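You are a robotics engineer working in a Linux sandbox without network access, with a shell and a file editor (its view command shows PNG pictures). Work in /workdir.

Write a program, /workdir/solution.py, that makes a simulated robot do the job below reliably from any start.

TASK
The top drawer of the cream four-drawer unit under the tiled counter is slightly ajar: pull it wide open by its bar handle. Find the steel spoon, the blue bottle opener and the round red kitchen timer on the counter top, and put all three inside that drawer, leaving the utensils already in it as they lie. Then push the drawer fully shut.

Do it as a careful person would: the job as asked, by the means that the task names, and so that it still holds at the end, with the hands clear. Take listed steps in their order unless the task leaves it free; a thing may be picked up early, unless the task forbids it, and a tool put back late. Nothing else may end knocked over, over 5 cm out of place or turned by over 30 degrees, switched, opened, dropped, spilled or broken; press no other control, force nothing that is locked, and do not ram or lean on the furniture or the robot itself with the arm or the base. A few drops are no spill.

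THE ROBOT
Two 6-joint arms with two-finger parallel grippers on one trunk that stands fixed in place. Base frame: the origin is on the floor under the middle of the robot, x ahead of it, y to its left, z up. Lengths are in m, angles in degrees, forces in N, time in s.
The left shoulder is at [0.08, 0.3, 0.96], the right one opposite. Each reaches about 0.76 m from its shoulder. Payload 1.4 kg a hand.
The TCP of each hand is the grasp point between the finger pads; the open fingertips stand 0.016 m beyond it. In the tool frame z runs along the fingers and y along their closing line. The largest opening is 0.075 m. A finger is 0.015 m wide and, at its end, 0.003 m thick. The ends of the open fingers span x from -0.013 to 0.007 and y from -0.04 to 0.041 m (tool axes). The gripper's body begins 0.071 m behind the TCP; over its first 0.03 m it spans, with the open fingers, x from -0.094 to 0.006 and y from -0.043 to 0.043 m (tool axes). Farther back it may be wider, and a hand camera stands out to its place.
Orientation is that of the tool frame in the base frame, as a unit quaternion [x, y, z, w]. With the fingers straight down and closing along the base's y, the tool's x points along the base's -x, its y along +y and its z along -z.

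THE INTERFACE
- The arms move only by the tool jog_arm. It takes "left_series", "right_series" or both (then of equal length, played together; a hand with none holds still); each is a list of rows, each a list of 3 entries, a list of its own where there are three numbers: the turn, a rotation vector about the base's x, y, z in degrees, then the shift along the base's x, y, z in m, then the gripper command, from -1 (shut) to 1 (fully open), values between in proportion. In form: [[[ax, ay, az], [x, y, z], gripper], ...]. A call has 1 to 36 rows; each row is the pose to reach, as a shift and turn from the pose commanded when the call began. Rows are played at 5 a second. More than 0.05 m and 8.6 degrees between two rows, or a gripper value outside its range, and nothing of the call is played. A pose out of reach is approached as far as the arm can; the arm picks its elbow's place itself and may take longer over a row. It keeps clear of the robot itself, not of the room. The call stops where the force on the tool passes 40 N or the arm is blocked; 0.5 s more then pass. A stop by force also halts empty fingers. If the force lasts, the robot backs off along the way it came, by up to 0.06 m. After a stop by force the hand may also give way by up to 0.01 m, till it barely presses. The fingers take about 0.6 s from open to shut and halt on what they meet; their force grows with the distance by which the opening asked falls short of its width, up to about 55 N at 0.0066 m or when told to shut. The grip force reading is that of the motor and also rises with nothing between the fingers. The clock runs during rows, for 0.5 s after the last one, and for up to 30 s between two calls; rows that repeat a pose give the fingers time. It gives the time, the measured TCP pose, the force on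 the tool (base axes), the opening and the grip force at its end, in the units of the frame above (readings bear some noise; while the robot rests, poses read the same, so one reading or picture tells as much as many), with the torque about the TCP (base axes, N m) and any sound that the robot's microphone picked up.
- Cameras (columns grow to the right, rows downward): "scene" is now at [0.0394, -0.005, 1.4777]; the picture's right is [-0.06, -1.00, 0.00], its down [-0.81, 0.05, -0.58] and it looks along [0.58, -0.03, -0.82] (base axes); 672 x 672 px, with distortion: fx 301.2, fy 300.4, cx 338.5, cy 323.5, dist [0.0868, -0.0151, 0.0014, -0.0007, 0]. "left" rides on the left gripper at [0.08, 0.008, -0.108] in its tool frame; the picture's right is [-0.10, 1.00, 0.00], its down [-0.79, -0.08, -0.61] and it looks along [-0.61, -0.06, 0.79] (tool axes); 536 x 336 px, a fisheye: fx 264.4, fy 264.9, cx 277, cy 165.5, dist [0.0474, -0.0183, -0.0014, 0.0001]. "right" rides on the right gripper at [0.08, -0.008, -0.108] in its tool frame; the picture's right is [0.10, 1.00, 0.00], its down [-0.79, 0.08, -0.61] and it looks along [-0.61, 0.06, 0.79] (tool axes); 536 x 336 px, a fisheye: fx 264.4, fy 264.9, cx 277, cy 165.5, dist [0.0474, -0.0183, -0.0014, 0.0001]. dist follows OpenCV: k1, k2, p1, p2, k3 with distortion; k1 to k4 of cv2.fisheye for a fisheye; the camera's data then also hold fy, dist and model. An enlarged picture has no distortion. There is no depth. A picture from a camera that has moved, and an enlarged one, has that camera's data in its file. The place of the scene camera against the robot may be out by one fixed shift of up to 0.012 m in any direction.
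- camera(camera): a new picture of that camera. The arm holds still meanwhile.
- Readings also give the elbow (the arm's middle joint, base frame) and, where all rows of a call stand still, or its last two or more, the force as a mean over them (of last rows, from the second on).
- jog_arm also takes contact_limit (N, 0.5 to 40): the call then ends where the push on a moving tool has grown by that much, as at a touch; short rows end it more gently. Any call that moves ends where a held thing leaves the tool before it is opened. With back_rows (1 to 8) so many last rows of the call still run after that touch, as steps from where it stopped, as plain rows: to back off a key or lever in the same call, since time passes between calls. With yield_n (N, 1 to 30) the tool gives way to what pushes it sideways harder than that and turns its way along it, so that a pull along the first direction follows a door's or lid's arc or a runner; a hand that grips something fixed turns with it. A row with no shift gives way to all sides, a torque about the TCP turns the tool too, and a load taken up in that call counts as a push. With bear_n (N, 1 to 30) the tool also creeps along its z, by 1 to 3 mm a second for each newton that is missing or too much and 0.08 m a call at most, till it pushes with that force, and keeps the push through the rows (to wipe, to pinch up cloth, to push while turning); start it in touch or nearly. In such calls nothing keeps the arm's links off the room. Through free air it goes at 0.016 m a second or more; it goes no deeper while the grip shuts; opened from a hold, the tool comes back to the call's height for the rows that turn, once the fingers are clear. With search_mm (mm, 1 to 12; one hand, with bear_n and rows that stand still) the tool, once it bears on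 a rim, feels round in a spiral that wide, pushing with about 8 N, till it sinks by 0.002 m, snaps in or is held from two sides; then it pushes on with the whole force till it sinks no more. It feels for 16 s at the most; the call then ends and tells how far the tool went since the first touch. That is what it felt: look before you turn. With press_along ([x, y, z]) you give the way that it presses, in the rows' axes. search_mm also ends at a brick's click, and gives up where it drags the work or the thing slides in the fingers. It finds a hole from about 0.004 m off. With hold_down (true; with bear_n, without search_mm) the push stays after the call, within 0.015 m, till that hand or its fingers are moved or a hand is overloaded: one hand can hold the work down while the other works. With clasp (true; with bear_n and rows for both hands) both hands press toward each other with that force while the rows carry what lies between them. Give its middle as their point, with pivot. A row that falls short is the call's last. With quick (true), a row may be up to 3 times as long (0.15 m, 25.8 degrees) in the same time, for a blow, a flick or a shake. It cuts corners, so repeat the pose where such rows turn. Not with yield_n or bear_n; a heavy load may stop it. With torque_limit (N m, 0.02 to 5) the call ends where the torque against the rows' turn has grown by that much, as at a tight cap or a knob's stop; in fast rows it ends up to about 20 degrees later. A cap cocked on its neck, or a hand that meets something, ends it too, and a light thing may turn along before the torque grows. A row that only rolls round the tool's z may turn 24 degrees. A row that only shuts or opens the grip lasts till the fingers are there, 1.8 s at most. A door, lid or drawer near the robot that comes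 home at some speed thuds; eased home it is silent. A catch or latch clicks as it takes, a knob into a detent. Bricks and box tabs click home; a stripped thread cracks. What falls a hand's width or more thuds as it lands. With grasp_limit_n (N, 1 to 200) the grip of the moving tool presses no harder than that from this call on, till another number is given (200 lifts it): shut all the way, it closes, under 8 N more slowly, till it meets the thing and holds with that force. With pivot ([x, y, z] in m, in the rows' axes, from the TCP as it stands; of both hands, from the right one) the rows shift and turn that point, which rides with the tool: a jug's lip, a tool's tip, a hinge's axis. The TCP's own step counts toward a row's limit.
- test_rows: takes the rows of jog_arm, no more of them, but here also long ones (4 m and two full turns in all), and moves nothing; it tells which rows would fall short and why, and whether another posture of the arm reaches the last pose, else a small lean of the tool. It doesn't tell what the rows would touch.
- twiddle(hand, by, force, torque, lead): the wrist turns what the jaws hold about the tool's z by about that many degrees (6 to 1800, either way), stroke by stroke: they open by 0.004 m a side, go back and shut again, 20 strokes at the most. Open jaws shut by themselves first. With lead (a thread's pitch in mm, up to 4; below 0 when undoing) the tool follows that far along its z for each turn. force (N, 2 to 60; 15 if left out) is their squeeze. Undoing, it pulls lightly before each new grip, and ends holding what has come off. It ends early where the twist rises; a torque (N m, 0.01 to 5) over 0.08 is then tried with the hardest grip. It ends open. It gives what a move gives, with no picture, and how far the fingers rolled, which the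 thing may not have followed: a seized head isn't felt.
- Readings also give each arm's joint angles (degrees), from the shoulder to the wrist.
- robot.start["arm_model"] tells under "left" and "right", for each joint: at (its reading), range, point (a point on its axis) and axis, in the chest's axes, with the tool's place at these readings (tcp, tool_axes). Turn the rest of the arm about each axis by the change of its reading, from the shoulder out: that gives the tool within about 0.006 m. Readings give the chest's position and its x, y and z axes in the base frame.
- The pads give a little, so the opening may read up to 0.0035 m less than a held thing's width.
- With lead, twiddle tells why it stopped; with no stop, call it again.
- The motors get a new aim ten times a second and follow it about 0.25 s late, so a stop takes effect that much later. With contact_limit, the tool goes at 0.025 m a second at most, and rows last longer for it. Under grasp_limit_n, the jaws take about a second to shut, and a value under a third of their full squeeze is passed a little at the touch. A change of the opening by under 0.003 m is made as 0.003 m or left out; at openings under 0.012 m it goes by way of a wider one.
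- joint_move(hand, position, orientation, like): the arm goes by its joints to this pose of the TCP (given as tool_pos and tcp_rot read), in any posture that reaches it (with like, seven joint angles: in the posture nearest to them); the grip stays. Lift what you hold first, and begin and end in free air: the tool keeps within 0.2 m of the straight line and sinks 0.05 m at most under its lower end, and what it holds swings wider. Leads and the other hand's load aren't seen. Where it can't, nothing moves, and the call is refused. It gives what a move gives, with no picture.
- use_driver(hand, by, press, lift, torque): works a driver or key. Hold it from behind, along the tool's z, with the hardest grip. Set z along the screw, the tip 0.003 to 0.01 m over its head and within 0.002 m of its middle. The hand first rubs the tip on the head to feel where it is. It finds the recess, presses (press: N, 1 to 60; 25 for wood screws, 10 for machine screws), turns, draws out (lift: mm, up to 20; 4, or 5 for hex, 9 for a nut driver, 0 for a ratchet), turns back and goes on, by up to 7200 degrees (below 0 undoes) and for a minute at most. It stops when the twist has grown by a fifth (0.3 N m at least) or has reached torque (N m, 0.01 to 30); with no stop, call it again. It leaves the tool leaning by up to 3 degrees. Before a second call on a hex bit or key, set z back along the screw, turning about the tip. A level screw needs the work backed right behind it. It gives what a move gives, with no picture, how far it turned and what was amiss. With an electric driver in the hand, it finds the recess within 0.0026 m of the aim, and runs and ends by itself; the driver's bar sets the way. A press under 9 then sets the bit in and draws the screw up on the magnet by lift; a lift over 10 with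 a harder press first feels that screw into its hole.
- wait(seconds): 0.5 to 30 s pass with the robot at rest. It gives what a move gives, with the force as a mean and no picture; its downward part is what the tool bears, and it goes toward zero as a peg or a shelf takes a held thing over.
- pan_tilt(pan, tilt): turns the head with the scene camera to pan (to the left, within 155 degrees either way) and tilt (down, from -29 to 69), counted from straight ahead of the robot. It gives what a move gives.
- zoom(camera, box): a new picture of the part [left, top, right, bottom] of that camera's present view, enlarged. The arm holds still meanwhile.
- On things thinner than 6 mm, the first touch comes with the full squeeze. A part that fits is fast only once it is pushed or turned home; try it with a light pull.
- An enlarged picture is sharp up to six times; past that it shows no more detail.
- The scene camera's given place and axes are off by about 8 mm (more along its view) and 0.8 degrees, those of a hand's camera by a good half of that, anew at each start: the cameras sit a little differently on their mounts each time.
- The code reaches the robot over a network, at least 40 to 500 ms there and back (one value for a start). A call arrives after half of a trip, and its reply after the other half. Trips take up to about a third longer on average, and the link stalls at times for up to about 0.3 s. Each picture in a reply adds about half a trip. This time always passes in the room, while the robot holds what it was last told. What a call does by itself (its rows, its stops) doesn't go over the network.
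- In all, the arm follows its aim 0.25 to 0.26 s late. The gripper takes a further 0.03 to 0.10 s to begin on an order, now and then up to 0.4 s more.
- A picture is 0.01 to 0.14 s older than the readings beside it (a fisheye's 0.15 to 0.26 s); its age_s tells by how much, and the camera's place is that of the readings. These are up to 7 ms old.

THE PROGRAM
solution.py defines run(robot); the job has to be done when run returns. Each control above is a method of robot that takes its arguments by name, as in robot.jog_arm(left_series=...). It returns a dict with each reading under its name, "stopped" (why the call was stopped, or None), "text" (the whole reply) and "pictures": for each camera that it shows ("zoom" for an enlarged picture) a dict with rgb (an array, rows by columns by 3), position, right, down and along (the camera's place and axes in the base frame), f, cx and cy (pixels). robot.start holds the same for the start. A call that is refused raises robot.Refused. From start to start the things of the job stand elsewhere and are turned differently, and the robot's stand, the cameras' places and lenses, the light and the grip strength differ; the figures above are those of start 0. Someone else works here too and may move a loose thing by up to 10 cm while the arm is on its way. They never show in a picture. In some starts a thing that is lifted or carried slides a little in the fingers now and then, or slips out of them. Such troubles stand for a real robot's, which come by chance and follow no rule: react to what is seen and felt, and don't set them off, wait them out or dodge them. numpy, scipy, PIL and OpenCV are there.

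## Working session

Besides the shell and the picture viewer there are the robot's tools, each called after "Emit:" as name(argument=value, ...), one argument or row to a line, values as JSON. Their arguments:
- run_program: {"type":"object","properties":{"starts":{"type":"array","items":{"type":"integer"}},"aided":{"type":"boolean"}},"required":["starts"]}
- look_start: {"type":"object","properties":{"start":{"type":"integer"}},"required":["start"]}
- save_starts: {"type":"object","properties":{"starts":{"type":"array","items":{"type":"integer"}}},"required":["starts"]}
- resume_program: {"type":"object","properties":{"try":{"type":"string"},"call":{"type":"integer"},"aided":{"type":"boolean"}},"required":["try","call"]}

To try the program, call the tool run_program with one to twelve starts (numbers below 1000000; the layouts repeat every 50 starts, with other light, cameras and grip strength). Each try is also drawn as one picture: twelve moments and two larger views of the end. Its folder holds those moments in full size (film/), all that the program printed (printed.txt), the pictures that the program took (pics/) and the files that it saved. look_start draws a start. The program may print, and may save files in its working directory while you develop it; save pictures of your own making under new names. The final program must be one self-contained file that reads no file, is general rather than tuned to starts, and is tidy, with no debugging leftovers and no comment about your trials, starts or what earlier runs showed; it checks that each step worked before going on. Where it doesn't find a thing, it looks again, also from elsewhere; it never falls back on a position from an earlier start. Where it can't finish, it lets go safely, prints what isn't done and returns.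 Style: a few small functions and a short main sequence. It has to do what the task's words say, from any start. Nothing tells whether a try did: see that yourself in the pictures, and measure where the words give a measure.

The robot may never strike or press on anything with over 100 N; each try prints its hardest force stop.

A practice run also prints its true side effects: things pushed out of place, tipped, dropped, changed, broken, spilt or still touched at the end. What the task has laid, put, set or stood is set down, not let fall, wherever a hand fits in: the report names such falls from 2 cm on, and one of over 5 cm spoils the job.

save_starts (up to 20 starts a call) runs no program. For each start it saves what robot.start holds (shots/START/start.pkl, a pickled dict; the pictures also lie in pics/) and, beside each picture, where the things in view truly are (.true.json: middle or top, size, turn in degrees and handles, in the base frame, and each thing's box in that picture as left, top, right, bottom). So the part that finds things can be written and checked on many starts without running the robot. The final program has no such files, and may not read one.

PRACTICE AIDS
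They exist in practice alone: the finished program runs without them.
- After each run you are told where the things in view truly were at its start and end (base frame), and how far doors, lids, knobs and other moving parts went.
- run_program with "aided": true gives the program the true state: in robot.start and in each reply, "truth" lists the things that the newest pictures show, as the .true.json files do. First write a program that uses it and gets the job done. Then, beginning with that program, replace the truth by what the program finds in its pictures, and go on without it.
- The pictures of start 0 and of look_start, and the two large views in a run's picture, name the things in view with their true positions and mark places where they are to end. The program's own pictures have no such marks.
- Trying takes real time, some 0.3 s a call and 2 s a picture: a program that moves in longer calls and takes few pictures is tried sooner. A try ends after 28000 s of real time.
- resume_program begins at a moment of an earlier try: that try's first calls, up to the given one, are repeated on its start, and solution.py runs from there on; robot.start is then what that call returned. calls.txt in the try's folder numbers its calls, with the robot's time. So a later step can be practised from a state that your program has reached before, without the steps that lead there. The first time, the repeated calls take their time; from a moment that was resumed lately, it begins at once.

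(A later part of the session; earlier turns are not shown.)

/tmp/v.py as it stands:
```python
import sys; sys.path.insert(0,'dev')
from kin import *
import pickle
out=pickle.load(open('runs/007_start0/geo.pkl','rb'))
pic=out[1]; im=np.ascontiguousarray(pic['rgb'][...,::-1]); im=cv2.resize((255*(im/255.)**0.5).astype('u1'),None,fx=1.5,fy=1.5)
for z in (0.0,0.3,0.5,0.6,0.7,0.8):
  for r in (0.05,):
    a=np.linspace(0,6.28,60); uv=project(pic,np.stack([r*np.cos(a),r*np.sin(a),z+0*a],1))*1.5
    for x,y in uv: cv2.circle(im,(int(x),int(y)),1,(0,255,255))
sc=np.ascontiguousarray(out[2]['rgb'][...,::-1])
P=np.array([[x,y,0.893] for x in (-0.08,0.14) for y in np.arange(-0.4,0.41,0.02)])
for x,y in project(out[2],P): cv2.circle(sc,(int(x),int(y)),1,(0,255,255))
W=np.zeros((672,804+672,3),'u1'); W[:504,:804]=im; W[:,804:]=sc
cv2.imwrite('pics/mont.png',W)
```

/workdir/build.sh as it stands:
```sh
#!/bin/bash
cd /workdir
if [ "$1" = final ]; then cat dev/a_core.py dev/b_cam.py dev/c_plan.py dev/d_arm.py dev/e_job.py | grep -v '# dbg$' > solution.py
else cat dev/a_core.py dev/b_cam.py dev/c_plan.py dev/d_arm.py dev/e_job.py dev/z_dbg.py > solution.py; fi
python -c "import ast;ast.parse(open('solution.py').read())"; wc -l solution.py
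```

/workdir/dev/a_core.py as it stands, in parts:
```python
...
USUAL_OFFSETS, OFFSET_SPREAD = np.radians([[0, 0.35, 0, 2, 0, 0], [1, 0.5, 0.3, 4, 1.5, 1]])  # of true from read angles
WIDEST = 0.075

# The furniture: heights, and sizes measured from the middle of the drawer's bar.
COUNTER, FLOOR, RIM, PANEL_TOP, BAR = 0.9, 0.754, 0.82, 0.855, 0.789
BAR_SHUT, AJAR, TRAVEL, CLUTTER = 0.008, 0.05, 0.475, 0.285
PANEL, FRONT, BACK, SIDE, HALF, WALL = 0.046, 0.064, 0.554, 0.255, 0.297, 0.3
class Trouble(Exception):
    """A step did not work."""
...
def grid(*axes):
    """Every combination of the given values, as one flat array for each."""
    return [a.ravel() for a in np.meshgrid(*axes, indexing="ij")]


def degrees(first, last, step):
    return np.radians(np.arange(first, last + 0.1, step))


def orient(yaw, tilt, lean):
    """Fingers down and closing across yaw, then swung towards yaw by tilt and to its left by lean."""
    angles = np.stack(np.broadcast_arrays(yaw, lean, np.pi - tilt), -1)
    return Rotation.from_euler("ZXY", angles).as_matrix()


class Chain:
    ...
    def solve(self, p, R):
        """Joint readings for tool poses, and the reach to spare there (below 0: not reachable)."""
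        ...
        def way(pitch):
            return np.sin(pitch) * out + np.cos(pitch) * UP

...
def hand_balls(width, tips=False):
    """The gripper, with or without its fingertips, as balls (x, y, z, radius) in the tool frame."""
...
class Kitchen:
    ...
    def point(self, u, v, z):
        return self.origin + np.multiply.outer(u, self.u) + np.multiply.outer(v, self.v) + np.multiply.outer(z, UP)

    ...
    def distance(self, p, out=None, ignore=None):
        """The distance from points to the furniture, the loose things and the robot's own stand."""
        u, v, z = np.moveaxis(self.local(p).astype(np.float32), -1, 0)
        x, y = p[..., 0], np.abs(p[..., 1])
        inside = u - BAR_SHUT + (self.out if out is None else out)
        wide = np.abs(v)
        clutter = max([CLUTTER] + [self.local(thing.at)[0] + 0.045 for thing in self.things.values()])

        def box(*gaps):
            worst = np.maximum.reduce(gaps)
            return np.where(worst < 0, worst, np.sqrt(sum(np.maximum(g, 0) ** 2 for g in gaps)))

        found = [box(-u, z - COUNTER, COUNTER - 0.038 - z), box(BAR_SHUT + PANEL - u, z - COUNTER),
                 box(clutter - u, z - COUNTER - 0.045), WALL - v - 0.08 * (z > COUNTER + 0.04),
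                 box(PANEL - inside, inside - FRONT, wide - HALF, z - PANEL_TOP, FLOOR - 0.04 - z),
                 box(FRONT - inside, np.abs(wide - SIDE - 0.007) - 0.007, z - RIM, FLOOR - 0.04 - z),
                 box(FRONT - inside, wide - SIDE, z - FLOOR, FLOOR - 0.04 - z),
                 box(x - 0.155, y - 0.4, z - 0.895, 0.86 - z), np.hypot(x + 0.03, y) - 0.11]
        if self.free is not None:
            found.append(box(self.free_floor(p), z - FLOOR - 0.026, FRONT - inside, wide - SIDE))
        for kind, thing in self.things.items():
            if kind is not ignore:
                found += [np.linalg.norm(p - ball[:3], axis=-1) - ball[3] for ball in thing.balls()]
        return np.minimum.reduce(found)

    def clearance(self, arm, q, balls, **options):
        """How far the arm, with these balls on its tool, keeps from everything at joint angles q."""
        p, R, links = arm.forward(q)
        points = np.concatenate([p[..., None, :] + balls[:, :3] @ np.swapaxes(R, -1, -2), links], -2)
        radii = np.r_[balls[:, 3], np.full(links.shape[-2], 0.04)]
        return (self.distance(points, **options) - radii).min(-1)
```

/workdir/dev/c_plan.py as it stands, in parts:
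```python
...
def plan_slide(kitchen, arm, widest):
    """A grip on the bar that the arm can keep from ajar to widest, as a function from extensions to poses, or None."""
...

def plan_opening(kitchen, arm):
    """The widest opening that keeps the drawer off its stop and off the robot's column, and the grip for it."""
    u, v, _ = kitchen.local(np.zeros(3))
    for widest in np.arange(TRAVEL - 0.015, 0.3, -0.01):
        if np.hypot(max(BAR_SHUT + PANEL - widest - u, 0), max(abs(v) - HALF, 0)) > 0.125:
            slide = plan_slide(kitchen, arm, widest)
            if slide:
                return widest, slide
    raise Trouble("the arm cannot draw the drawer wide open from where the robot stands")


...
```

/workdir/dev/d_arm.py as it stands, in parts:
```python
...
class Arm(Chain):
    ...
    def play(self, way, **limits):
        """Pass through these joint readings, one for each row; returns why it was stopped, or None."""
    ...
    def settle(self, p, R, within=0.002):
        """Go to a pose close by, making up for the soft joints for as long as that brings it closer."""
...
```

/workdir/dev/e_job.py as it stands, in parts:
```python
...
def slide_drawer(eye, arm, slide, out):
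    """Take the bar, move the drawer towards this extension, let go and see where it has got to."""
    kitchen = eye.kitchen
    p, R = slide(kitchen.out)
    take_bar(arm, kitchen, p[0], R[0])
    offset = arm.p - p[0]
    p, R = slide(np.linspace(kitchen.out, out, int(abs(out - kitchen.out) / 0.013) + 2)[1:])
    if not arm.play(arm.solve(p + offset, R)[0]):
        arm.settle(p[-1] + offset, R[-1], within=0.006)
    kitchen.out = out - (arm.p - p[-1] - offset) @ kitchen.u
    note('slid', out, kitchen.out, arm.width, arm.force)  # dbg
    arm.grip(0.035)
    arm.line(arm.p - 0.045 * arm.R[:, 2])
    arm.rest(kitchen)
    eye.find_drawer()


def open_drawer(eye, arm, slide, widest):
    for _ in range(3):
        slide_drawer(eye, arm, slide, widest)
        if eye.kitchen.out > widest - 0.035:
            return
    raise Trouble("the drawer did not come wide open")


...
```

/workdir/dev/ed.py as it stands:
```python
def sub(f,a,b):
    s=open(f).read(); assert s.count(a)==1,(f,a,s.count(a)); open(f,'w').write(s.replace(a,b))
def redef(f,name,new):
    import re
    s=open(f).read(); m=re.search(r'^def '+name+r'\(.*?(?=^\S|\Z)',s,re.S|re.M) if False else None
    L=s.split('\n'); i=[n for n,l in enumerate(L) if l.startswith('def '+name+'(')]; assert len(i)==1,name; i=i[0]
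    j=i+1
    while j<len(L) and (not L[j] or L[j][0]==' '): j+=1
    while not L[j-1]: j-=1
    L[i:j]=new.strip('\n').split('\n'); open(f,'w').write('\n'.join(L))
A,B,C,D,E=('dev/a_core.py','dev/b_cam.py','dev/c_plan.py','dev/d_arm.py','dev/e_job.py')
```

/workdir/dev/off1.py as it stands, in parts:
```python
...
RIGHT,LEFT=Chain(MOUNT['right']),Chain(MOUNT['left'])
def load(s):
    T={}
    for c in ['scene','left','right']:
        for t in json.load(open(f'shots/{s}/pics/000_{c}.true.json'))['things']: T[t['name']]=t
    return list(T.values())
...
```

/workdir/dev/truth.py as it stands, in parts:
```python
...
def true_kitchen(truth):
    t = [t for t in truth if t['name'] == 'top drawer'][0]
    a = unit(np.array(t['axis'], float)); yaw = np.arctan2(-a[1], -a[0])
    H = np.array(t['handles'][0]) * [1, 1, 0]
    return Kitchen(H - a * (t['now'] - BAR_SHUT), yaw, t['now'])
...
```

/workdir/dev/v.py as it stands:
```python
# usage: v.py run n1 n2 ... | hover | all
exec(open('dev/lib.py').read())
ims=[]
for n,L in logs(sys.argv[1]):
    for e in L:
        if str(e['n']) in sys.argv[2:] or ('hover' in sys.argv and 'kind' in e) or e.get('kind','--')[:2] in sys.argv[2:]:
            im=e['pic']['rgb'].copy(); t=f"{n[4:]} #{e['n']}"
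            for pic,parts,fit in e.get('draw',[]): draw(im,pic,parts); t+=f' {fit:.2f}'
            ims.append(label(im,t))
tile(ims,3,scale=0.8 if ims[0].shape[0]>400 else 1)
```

View /workdir/runs/032_start70/film.png

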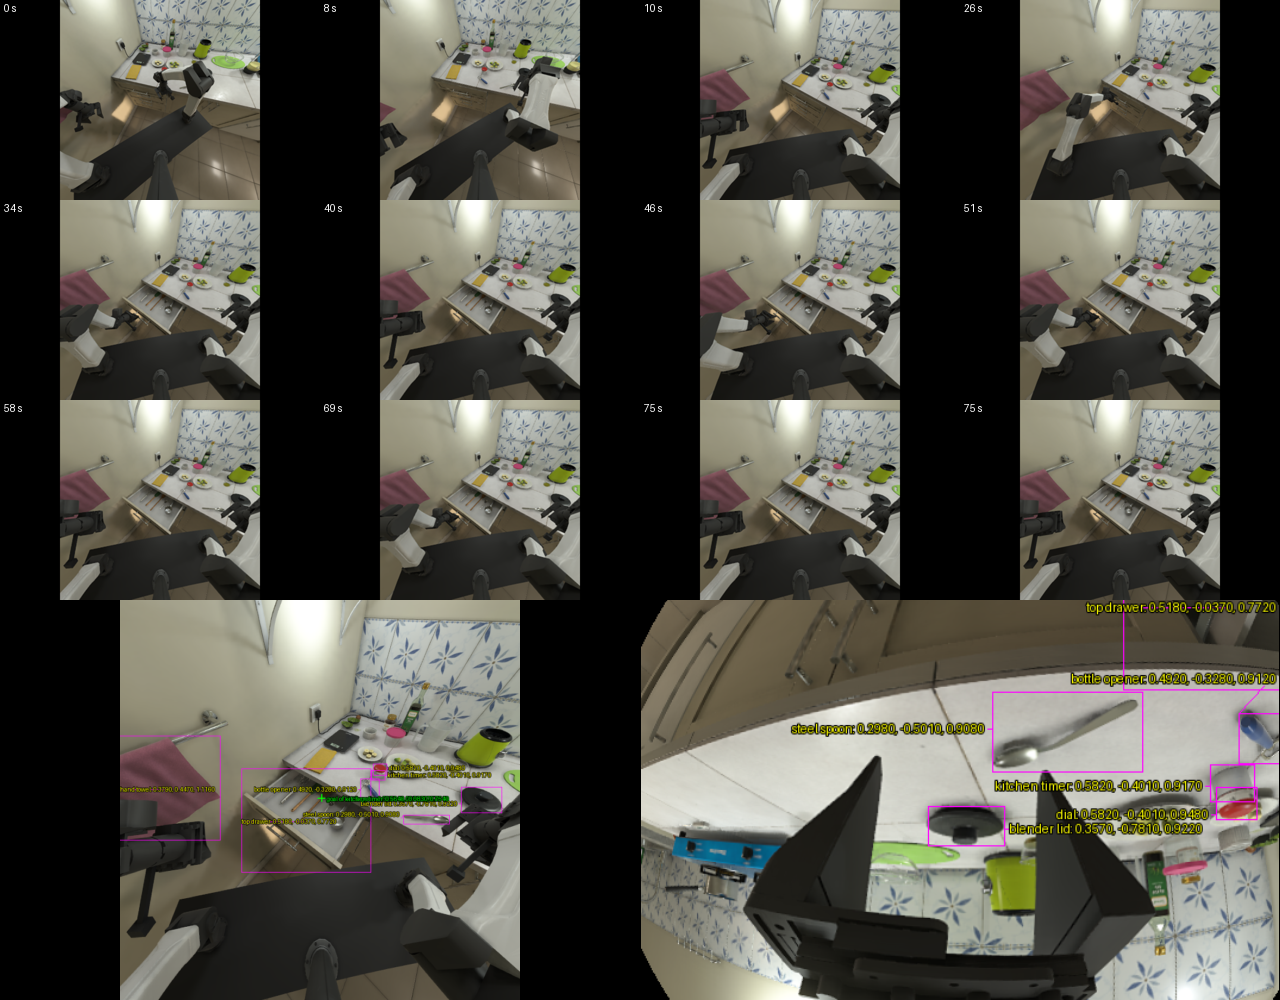

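```bash
cd /workdir && cat dev/off1.py && cat dev/lib.py && cat > dev/t24.py <<'EOF'
import json,glob,numpy as np
for n in range(38):
    fs=glob.glob(f'shots/{n}/**/*scene*.true.json',recursive=True)
    T=json.load(open(fs[0]))
    T=T if isinstance(T,list) else T.get('things',T)
    d=[t for t in T if t['name']=='top drawer']
    if not d: print(n,'none'); continue
    d=d[0]; m=np.array(d['middle'][:2])
    yaw=0 if n in (2,32,37) else -np.pi/4
    u=np.array([np.cos(yaw),np.sin(yaw)]); v=np.array([-u[1],u[0]])
    corner=m-0.231*u-0.297*v
    print(n,m,'max out',round(0.05+(corner[0]-0.145)/u[0],3), {k:v for k,v in d.items() if k in('turn','size')})
EOF
python dev/t24.py
```

```text
import json,sys,time
for f in ('a_core','c_plan','truth'): exec(open(f'dev/{f}.py').read())
def note(*a): pass
RIGHT,LEFT=Chain(MOUNT['right']),Chain(MOUNT['left'])
def load(s):
    T={}
    for c in ['scene','left','right']:
        for t in json.load(open(f'shots/{s}/pics/000_{c}.true.json'))['things']: T[t['name']]=t
    return list(T.values())
def setup(s):
    T=load(s); k=true_kitchen(T); k.out=plan_opening(k,LEFT)[0]-0.005; k.free=true_free()
    for kind in WANTED:
        th=true_thing(T,kind)
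        if th: k.things[kind]=th
    k.things[CUP]=Thing(CUP,k.point(k.bar_u+0.238,-0.16,FLOOR),k.yaw)
    return k
if __name__=='__main__':
  for s in (map(int,sys.argv[1:]) if len(sys.argv)>1 else range(38)):
    k=setup(s); t0=time.time(); out=f'{s:2d} {k.out:.2f}'
    while True:
        todo=[t for t in k.things.values() if t.at[2]>0.85]
        m=plan_move(k,RIGHT,todo)
        if not m: out+=' | NONE '+' '.join(t.kind.name+str(len(plan_grasps(k,RIGHT,t))) for t in todo) if todo else ''; break
        g=m.grasp; l=k.local(m.goal.at); room=room_at(k,m.goal.kind,m.goal.at[None],np.array([m.goal.yaw]))[0]
        cl=k.clearance(RIGHT,RIGHT.solve(m.p,m.R)[0],hand_balls(min(m.thing.kind.width+.014,WIDEST)),ignore=m.thing.kind)
        out+=' | %s t%.0f l%.0f c%.0f > %.2f %.2f y%.0f r%.0f c%.0f'%(m.thing.kind.name[:2],np.degrees(g.tilt),np.degrees(g.lean),g.clear*1e3,l[0]-k.bar_u,l[1],np.degrees(m.goal.yaw-k.yaw)%360,room*1e3,cl*1e3)
        k.things[m.thing.kind]=m.goal
    print(out,round(time.time()-t0),flush=True)
import sys,pickle,glob,re,time
for f in ('a_core','b_cam','truth'): exec(open(f'dev/{f}.py').read())
def tile(ims,cols,out='pics/mont.png',scale=1):
    h=max(m.shape[0] for m in ims); w=max(m.shape[1] for m in ims)
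    W=np.zeros((h*((len(ims)+cols-1)//cols),w*cols,3),'u1')
    for i,m in enumerate(ims): W[h*(i//cols):h*(i//cols)+m.shape[0],w*(i%cols):w*(i%cols)+m.shape[1]]=m if m.ndim==3 else m[...,None]
    if scale!=1: W=cv2.resize(W,None,fx=scale,fy=scale,interpolation=cv2.INTER_AREA)
    cv2.imwrite(out,W[...,::-1])
def label(im,t,y=14):
    im=np.ascontiguousarray(im); cv2.putText(im,t,(3,y),0,0.5,(0,0,0),3); cv2.putText(im,t,(3,y),0,0.5,(255,255,0)); return im
def logs(pat='0'):
    for f in sorted(glob.glob(f'runs/{pat}*/log.pkl')):
        yield f.split('/')[1],pickle.load(open(f,'rb'))
def gridrect(pic,o,a,b,ra,rb,res=0.0003,g=0.01):
    A=np.arange(*ra,res); B=np.arange(*rb,res)
    uv=project(pic,o+A[None,:,None]*a+B[:,None,None]*b).astype('f4')
    im=cv2.remap(np.ascontiguousarray(pic['rgb']),uv[...,0],uv[...,1],cv2.INTER_CUBIC)
    for k in np.arange(np.ceil(ra[0]/g),ra[1]/g):
        x=min(int((k*g-ra[0])/res),im.shape[1]-1); im[::4,x]=(255,0,255); cv2.putText(im,f'{k*g*100:.0f}',(x+2,12),0,0.35,(255,0,255))
    for k in np.arange(np.ceil(rb[0]/g),rb[1]/g):
        y=min(int((k*g-rb[0])/res),im.shape[0]-1); im[y,::4]=(255,0,255); cv2.putText(im,f'{k*g*100:.0f}',(2,y+12),0,0.35,(255,0,255))
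    return im
def draw(im,pic,parts,c=(0,255,0)):
    for pts,_ in parts: cv2.polylines(im,[cv2.convexHull(np.int32(16*project(pic,pts)))],True,c,1,cv2.LINE_AA,4)

SEEN=[]
def seen(kind,fit,thing,pic): SEEN.append((kind.name,fit,thing))
NOTES=[]
def note(*a): NOTES.append(a)Traceback (most recent call last):
  File "/workdir/dev/t24.py", line 8, in <module>
    d=d[0]; m=np.array(d['middle'][:2])
                       ~^^^^^^^^^^
KeyError: 'middle'
```

```bash
cd /workdir && cat dev/truth.py && cat > dev/t24.py <<'EOF'
import sys
exec(open('dev/off1.py').read().split("if __name__")[0])
for n in range(38):
    k=true_kitchen(load(n))
    c=k.point(BAR_SHUT+PANEL,-HALF,0)
    cl=k.point(BAR_SHUT+PANEL,HALF,0)
    print(n,round(np.degrees(k.yaw)),k.origin.round(3),'to plate',round((c[0]-0.145)/k.u[0],3),'planned',round(plan_opening(k,LEFT)[0],3))
EOF
python dev/t24.py; grep -h "top drawer slides" -r runs/*start{2,32,37,52,82,87,137,187}/*.txt 2>/dev/null | head
```

```text
GRIP_SHIFT = {'bottle opener': -0.002, 'spoon': 0.008, 'measuring cup': -0.0435}
def true_kitchen(truth):
    t = [t for t in truth if t['name'] == 'top drawer'][0]
    a = unit(np.array(t['axis'], float)); yaw = np.arctan2(-a[1], -a[0])
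    H = np.array(t['handles'][0]) * [1, 1, 0]
    return Kitchen(H - a * (t['now'] - BAR_SHUT), yaw, t['now'])
def true_thing(truth, kind):
    for t in truth:
        if t['name'] == {'timer': 'kitchen timer', 'bottle opener': 'bottle opener', 'measuring cup': 'measuring cup', 'spoon': 'steel spoon'}[kind.name]:
            yaw = np.radians(t['yaw']); c = np.array(t['centre']); c[2] = COUNTER if c[2] > 0.88 else FLOOR
            return Thing(kind, c + GRIP_SHIFT.get(kind.name, 0) * heading(yaw), yaw)
def true_free():
    C = Kitchen.CELL
    m = np.zeros((int((BACK - FRONT) / C), int(2 * SIDE / C)), bool)
    for u0, u1, v0, v1 in [(.136, .27, .158, .182), (.27, .426, .142, .198), (.148, .31, .072, .088), (.31, .414, .053, .107), (.131, .35, -.007, .007), (.35, .43, -.024, .024), (.211, .3, -.075, -.065), (.3, .351, -.085, -.055)]:
        m[int((u0 - FRONT) / C):int((u1 - FRONT) / C), int((v0 + SIDE) / C):int((v1 + SIDE) / C)] = 1
    return ndimage.distance_transform_edt(~m) * C
0 -45 [0.717 0.046 0.   ] to plate 0.566 planned 0.46
1 -45 [0.717 0.046 0.   ] to plate 0.566 planned 0.46
2 0 [0.624 0.19  0.   ] to plate 0.533 planned 0.4
3 -45 [0.753 0.011 0.   ] to plate 0.616 planned 0.46
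4 -45 [0.717 0.046 0.   ] to plate 0.566 planned 0.46
5 -45 [0.717 0.046 0.   ] to plate 0.566 planned 0.46
6 -45 [0.753 0.011 0.   ] to plate 0.616 planned 0.46
7 -45 [ 0.647 -0.024  0.   ] to plate 0.467 planned 0.46
8 -45 [ 0.647 -0.024  0.   ] to plate 0.467 planned 0.46
9 -45 [0.717 0.046 0.   ] to plate 0.566 planned 0.46
10 -45 [0.788 0.117 0.   ] to plate 0.666 planned 0.46
11 -45 [ 0.647 -0.024  0.   ] to plate 0.467 planned 0.46
12 -45 [0.717 0.046 0.   ] to plate 0.566 planned 0.46
13 -45 [ 0.717 -0.024  0.   ] to plate 0.566 planned 0.46
14 -45 [0.717 0.046 0.   ] to plate 0.566 planned 0.46
15 -45 [0.753 0.082 0.   ] to plate 0.616 planned 0.46
16 -45 [ 0.647 -0.095  0.   ] to plate 0.467 planned 0.46
17 -45 [0.753 0.011 0.   ] to plate 0.616 planned 0.46
18 -45 [0.682 0.011 0.   ] to plate 0.516 planned 0.46
19 -45 [0.753 0.011 0.   ] to plate 0.616 planned 0.46
20 -45 [ 0.576 -0.095  0.   ] to plate 0.366 planned 0.41
21 -45 [ 0.647 -0.024  0.   ] to plate 0.467 planned 0.46
22 -45 [ 0.717 -0.024  0.   ] to plate 0.566 planned 0.46
23 -45 [0.717 0.046 0.   ] to plate 0.566 planned 0.46
24 -45 [0.753 0.011 0.   ] to plate 0.616 planned 0.46
25 -45 [0.753 0.011 0.   ] to plate 0.616 planned 0.46
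26 -45 [0.753 0.082 0.   ] to plate 0.616 planned 0.46
27 -45 [ 0.647 -0.024  0.   ] to plate 0.467 planned 0.46
28 -45 [ 0.647 -0.024  0.   ] to plate 0.467 planned 0.46
29 -45 [0.682 0.011 0.   ] to plate 0.516 planned 0.46
30 -45 [0.753 0.082 0.   ] to plate 0.616 planned 0.46
31 -45 [0.717 0.046 0.   ] to plate 0.566 planned 0.46
32 0 [0.624 0.19  0.   ] to plate 0.533 planned 0.4
33 -45 [ 0.647 -0.024  0.   ] to plate 0.467 planned 0.46
34 -45 [ 0.647 -0.024  0.   ] to plate 0.467 planned 0.46
35 -45 [ 0.647 -0.024  0.   ] to plate 0.467 planned 0.46
36 -45 [ 0.647 -0.166  0.   ] to plate 0.467 planned 0.46
37 0 [0.624 0.19  0.   ] to plate 0.533 planned 0.4
```

```bash
cd /workdir && cat > dev/t25.py <<'EOF'
exec(open('dev/off1.py').read().split("if __name__")[0])
for n in (2,20):
  k=true_kitchen(load(n))
  for out in ((0.38,0.40,0.42,0.44,0.46) if n==2 else (0.3,0.33,0.36)):
    side,along,tilt,lean=grid([-1,1],[-0.055,-0.04,0,0.04,0.055],degrees(-50,50,5),degrees(-20,80,5))
    R=orient(k.yaw+side*np.pi/2,tilt,-side*lean)
    p=k.point(BAR_SHUT-out+0*along,along,BAR+0*along)+0.004*R[...,2]
    q,spare=LEFT.solve(p,R); clear=k.clearance(LEFT,q,hand_balls(0.03),out=out)
    sc=np.minimum(spare,0.02)+np.minimum(clear,0.025)-(spare<0.003)-(clear<0.008)
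    for s in (-1,1):
        i=np.where(side==s,sc,-9).argmax(); print(n,out,s,along[i],np.degrees([tilt[i],lean[i]]).round(),round(spare[i],3),round(clear[i],3),np.degrees(q[i]).round())
EOF
python dev/t25.py
```

```text
2 0.38 -1 -0.055 [10. 20.] 0.037 0.017 [-53.   7. 151.   1.  10.  40.]
2 0.38 1 0.055 [ 5. 10.] 0.02 0.009 [ -9.  -5. 160.  15.   6. -99.]
2 0.4 -1 -0.055 [ 5. 15.] 0.044 0.013 [-56.   9. 147.  11.  10.  35.]
2 0.4 1 0.055 [10. 10.] 0.016 0.009 [ -15.   -9.  163.   19.   12. -105.]
2 0.42 -1 -0.055 [-10.  10.] 0.067 0.007 [-62.  21. 134.  30.  13.  27.]
2 0.42 1 0.055 [-30.   5.] 0.02 0.001 [ 24.  13. 160.  15. -29. -62.]
2 0.44 -1 -0.055 [-25.   0.] 0.064 -0.0 [-64.  34. 119.  49.  11.  24.]
2 0.44 1 0.055 [-30.   0.] 0.019 -0.003 [ 26.  13. 161.  20. -27. -61.]
2 0.46 -1 -0.055 [-25. -10.] 0.057 -0.009 [-64.  36. 117.  53.   3.  28.]
2 0.46 1 0.04 [-30. -10.] 0.02 -0.009 [ 20.  15. 161.  25. -25. -68.]
20 0.3 -1 -0.055 [-5. 35.] 0.042 0.028 [-51.  21. 148. -23.   8.  85.]
20 0.3 1 -0.055 [-25.  65.] 0.036 0.025 [-14.  47. 146. -65. -51. -70.]
20 0.33 -1 -0.055 [ 0. 30.] 0.036 0.026 [-48.  14. 151. -16.   2.  87.]
20 0.33 1 -0.055 [-25.  65.] 0.033 0.025 [-11.  46. 152. -67. -54. -66.]
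20 0.36 -1 -0.055 [10. 30.] 0.024 0.026 [-41.   8. 158. -15. -12.  94.]
20 0.36 1 -0.04 [-25.  70.] 0.023 0.027 [ -3.  50. 155. -73. -62. -61.]
```

```bash
cd /workdir && cat > /tmp/e1.py <<'EOF'
exec(open('dev/ed.py').read())
sub(A,"WIDEST = 0.075\n","WIDEST = 0.075\nSTAND = 0.155  # how far the plate that bears the arms reaches ahead\n")
sub(A,"box(x - 0.155, y - 0.4","box(x - STAND, y - 0.4")
redef(C,'plan_opening','''
def plan_opening(kitchen, arm):
    """The widest opening that the drawer's stop, the robot's stand and the arm's reach allow, and the grip for it."""
    corner = kitchen.point(BAR_SHUT + PANEL, np.array([-HALF, HALF]), 0)[:, 0].min()
    for widest in np.arange(min(TRAVEL - 0.01, (corner - STAND) / kitchen.u[0]), 0.27, -0.01):
        slide = plan_slide(kitchen, arm, widest)
        if slide:
            return widest, slide
    raise Trouble("the arm cannot draw the drawer wide open from where the robot stands")
''')
sub(E,'''    if not arm.play(arm.solve(p + offset, R)[0]):
        arm.settle(p[-1] + offset, R[-1], within=0.006)
''','''    way = arm.solve(p + offset, R)[0]
    if not arm.play(way[:-5]):
        arm.play(way[-5:], contact_limit=15)
''')
sub(E,'''"""Take the bar, move the drawer towards this extension, let go and see where it has got to."""''','''"""Take the bar, move the drawer towards this extension, gently at the last, let go and see where it has got to."""''')
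sub(E,"if eye.kitchen.out > widest - 0.035:","if eye.kitchen.out > widest - 0.05:")
EOF
python /tmp/e1.py && ./build.sh && sed -i 's/k.out=plan_opening(k,LEFT)\[0\]-0.005/k.out=plan_opening(k,LEFT)[0]-0.02/' dev/off1.py && python dev/off1.py 20 2 21 36; python dev/v.py 032_start76 ti
```

```text
1292 solution.py
20 0.33 | sp t10 l0 c22 > 0.16 -0.04 y180 r15 c19 | ti t28 l0 c29 > 0.16 -0.11 y180 r25 c19 5
 2 0.38 | sp t50 l10 c16 > 0.10 -0.08 y270 r18 c14 | bo t55 l25 c12 > 0.16 -0.15 y90 r26 c17 | NONE timer0 10
21 0.43 | sp t10 l0 c22 > 0.15 -0.13 y70 r24 c20 | bo t25 l10 c21 > 0.12 -0.10 y80 r17 c12 | ti t40 l0 c27 > 0.32 -0.21 y90 r8 c7 12
36 0.43 | sp t10 l-10 c21 > 0.11 -0.15 y270 r26 c18 | bo t35 l-20 c18 > 0.15 -0.03 y170 r10 c19 | ti t20 l0 c29 > 0.16 -0.11 y180 r18 c18 14
```

View /workdir/pics/mont.png

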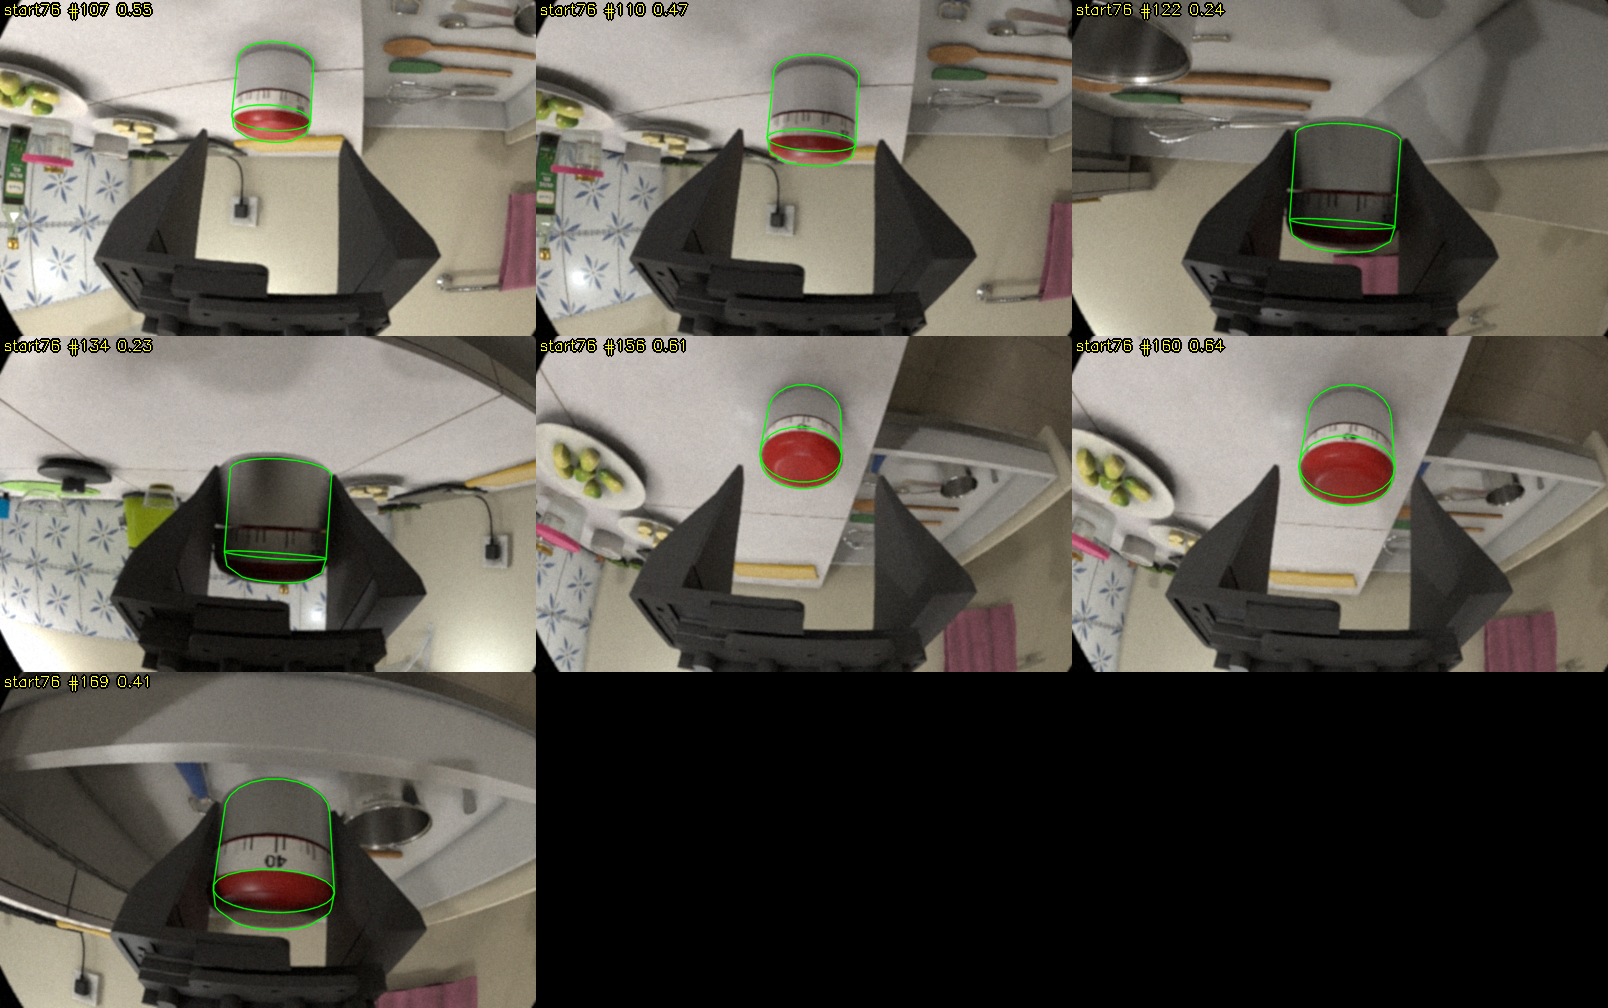

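```bash
cd /workdir && grep -v "^[0-9]* seen\|hand " runs/032_start76/notes.txt | sed -n 1,200p | awk '$1>20 && $1<150' | cut -c1-200; cat runs/032_start76/calls.txt | sed -n 118,134p
```

```text
21 bar 0.501 [-466,-7,789]
35 sight spoon 0.698 [-9,-24,-8]
35 sight bottl 0.477 [-3,-23,-10]
35 sight timer 0.506 [2,-21,-12]
35 sight measu 0.437 [12,6,18]
35 learn 4 [0.4, 0.3, 0.0, -0.4, 0.2, -0.0] [14,19,2] [1,1,3,34]
37 packing spoon t30 l-10 c20 ([414,173,754] y275) bottl t40 l0 c19 ([595,26,754] y45) timer t44 l0 c27 ([465,258,754] y65)
37 route right None 0.014
41 hover spoon 0.596 [-3,-8,2]
45 hover spoon 0.518 [0,0,0]
47 touch -0.017 [0,-1,2]
48 touch -0.000 [1,-2,6]
51 touch -0.000 [-2,1,5]
52 grip spoon 0.007 [3,-1,5] -0.006
53 route right spoon 0.004
59 touch -0.005 [-9,-11,2]
59 put spoon 0.007 [1,2,14] ([414,173,754] y275)
60 touch -0.002 [-3,-4,4]
63 route right None 0.006
65 check spoon [172,-187] [-6,-9] -9
67 packing bottl t40 l0 c19 ([595,26,754] y45) timer t44 l0 c27 ([465,258,754] y45)
67 route right None 0.020
71 hover bottl 0.197 [4,8,-2]
77 hover bottl 0.154 [3,1,-1]
79 touch -0.018 [0,1,1]
80 touch -0.005 [4,3,5]
83 touch -0.001 [-4,-2,5]
84 grip bottl 0.021 [1,-3,1] -0.001
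85 route right bottl 0.002
93 touch -0.018 [-3,-2,2]
94 touch -0.011 [-4,-2,3]
95 touch 0.000 [-4,-2,4]
95 put bottl 0.021 [7,4,-4] ([595,26,754] y45)
96 touch 0.000 [-3,-1,5]
99 route right None 0.006
101 check bottl [404,-163] [4,16] 2
103 packing timer t44 l0 c27 ([460,264,754] y55)
103 route right None 0.018
107 hover timer 0.551 [1,-3,7]
110 hover timer 0.467 [0,1,0]
110 fetch2 0.625
114 grip timer 0.061 [6,0,3] -0.006
115 route right timer -0.003
122 hover timer 0.243 [-21,0,9]
122 route right timer 0.022
127 touch 0.000 [-1,0,7]
127 put timer 0.061 [-1,0,59] ([471,275,754] y55)
128 route right timer 0.021
134 hover timer 0.227 [-2,5,4]
134 route right timer 0.033
143 touch -0.013 [-2,-1,-1]
144 touch -0.015 [1,1,1]
145 touch 0.000 [1,0,4]
145 put timer 0.061 [5,1,-3] ([562,-221,900] y325)
146 touch -0.000 [0,1,5]
149 route right None 0.006
118 202.6 s jog_arm
119 203.4 s jog_arm
120 204.2 s jog_arm
121 205.0 s jog_arm
122 205.1 s camera
123 209.0 s jog_arm
124 209.8 s jog_arm
125 210.6 s jog_arm
126 211.7 s jog_arm
127 213.5 s jog_arm
128 215.3 s jog_arm
129 222.2 s jog_arm
130 223.3 s jog_arm
131 224.1 s jog_arm
132 224.9 s jog_arm
133 225.8 s jog_arm
134 225.9 s camera
```

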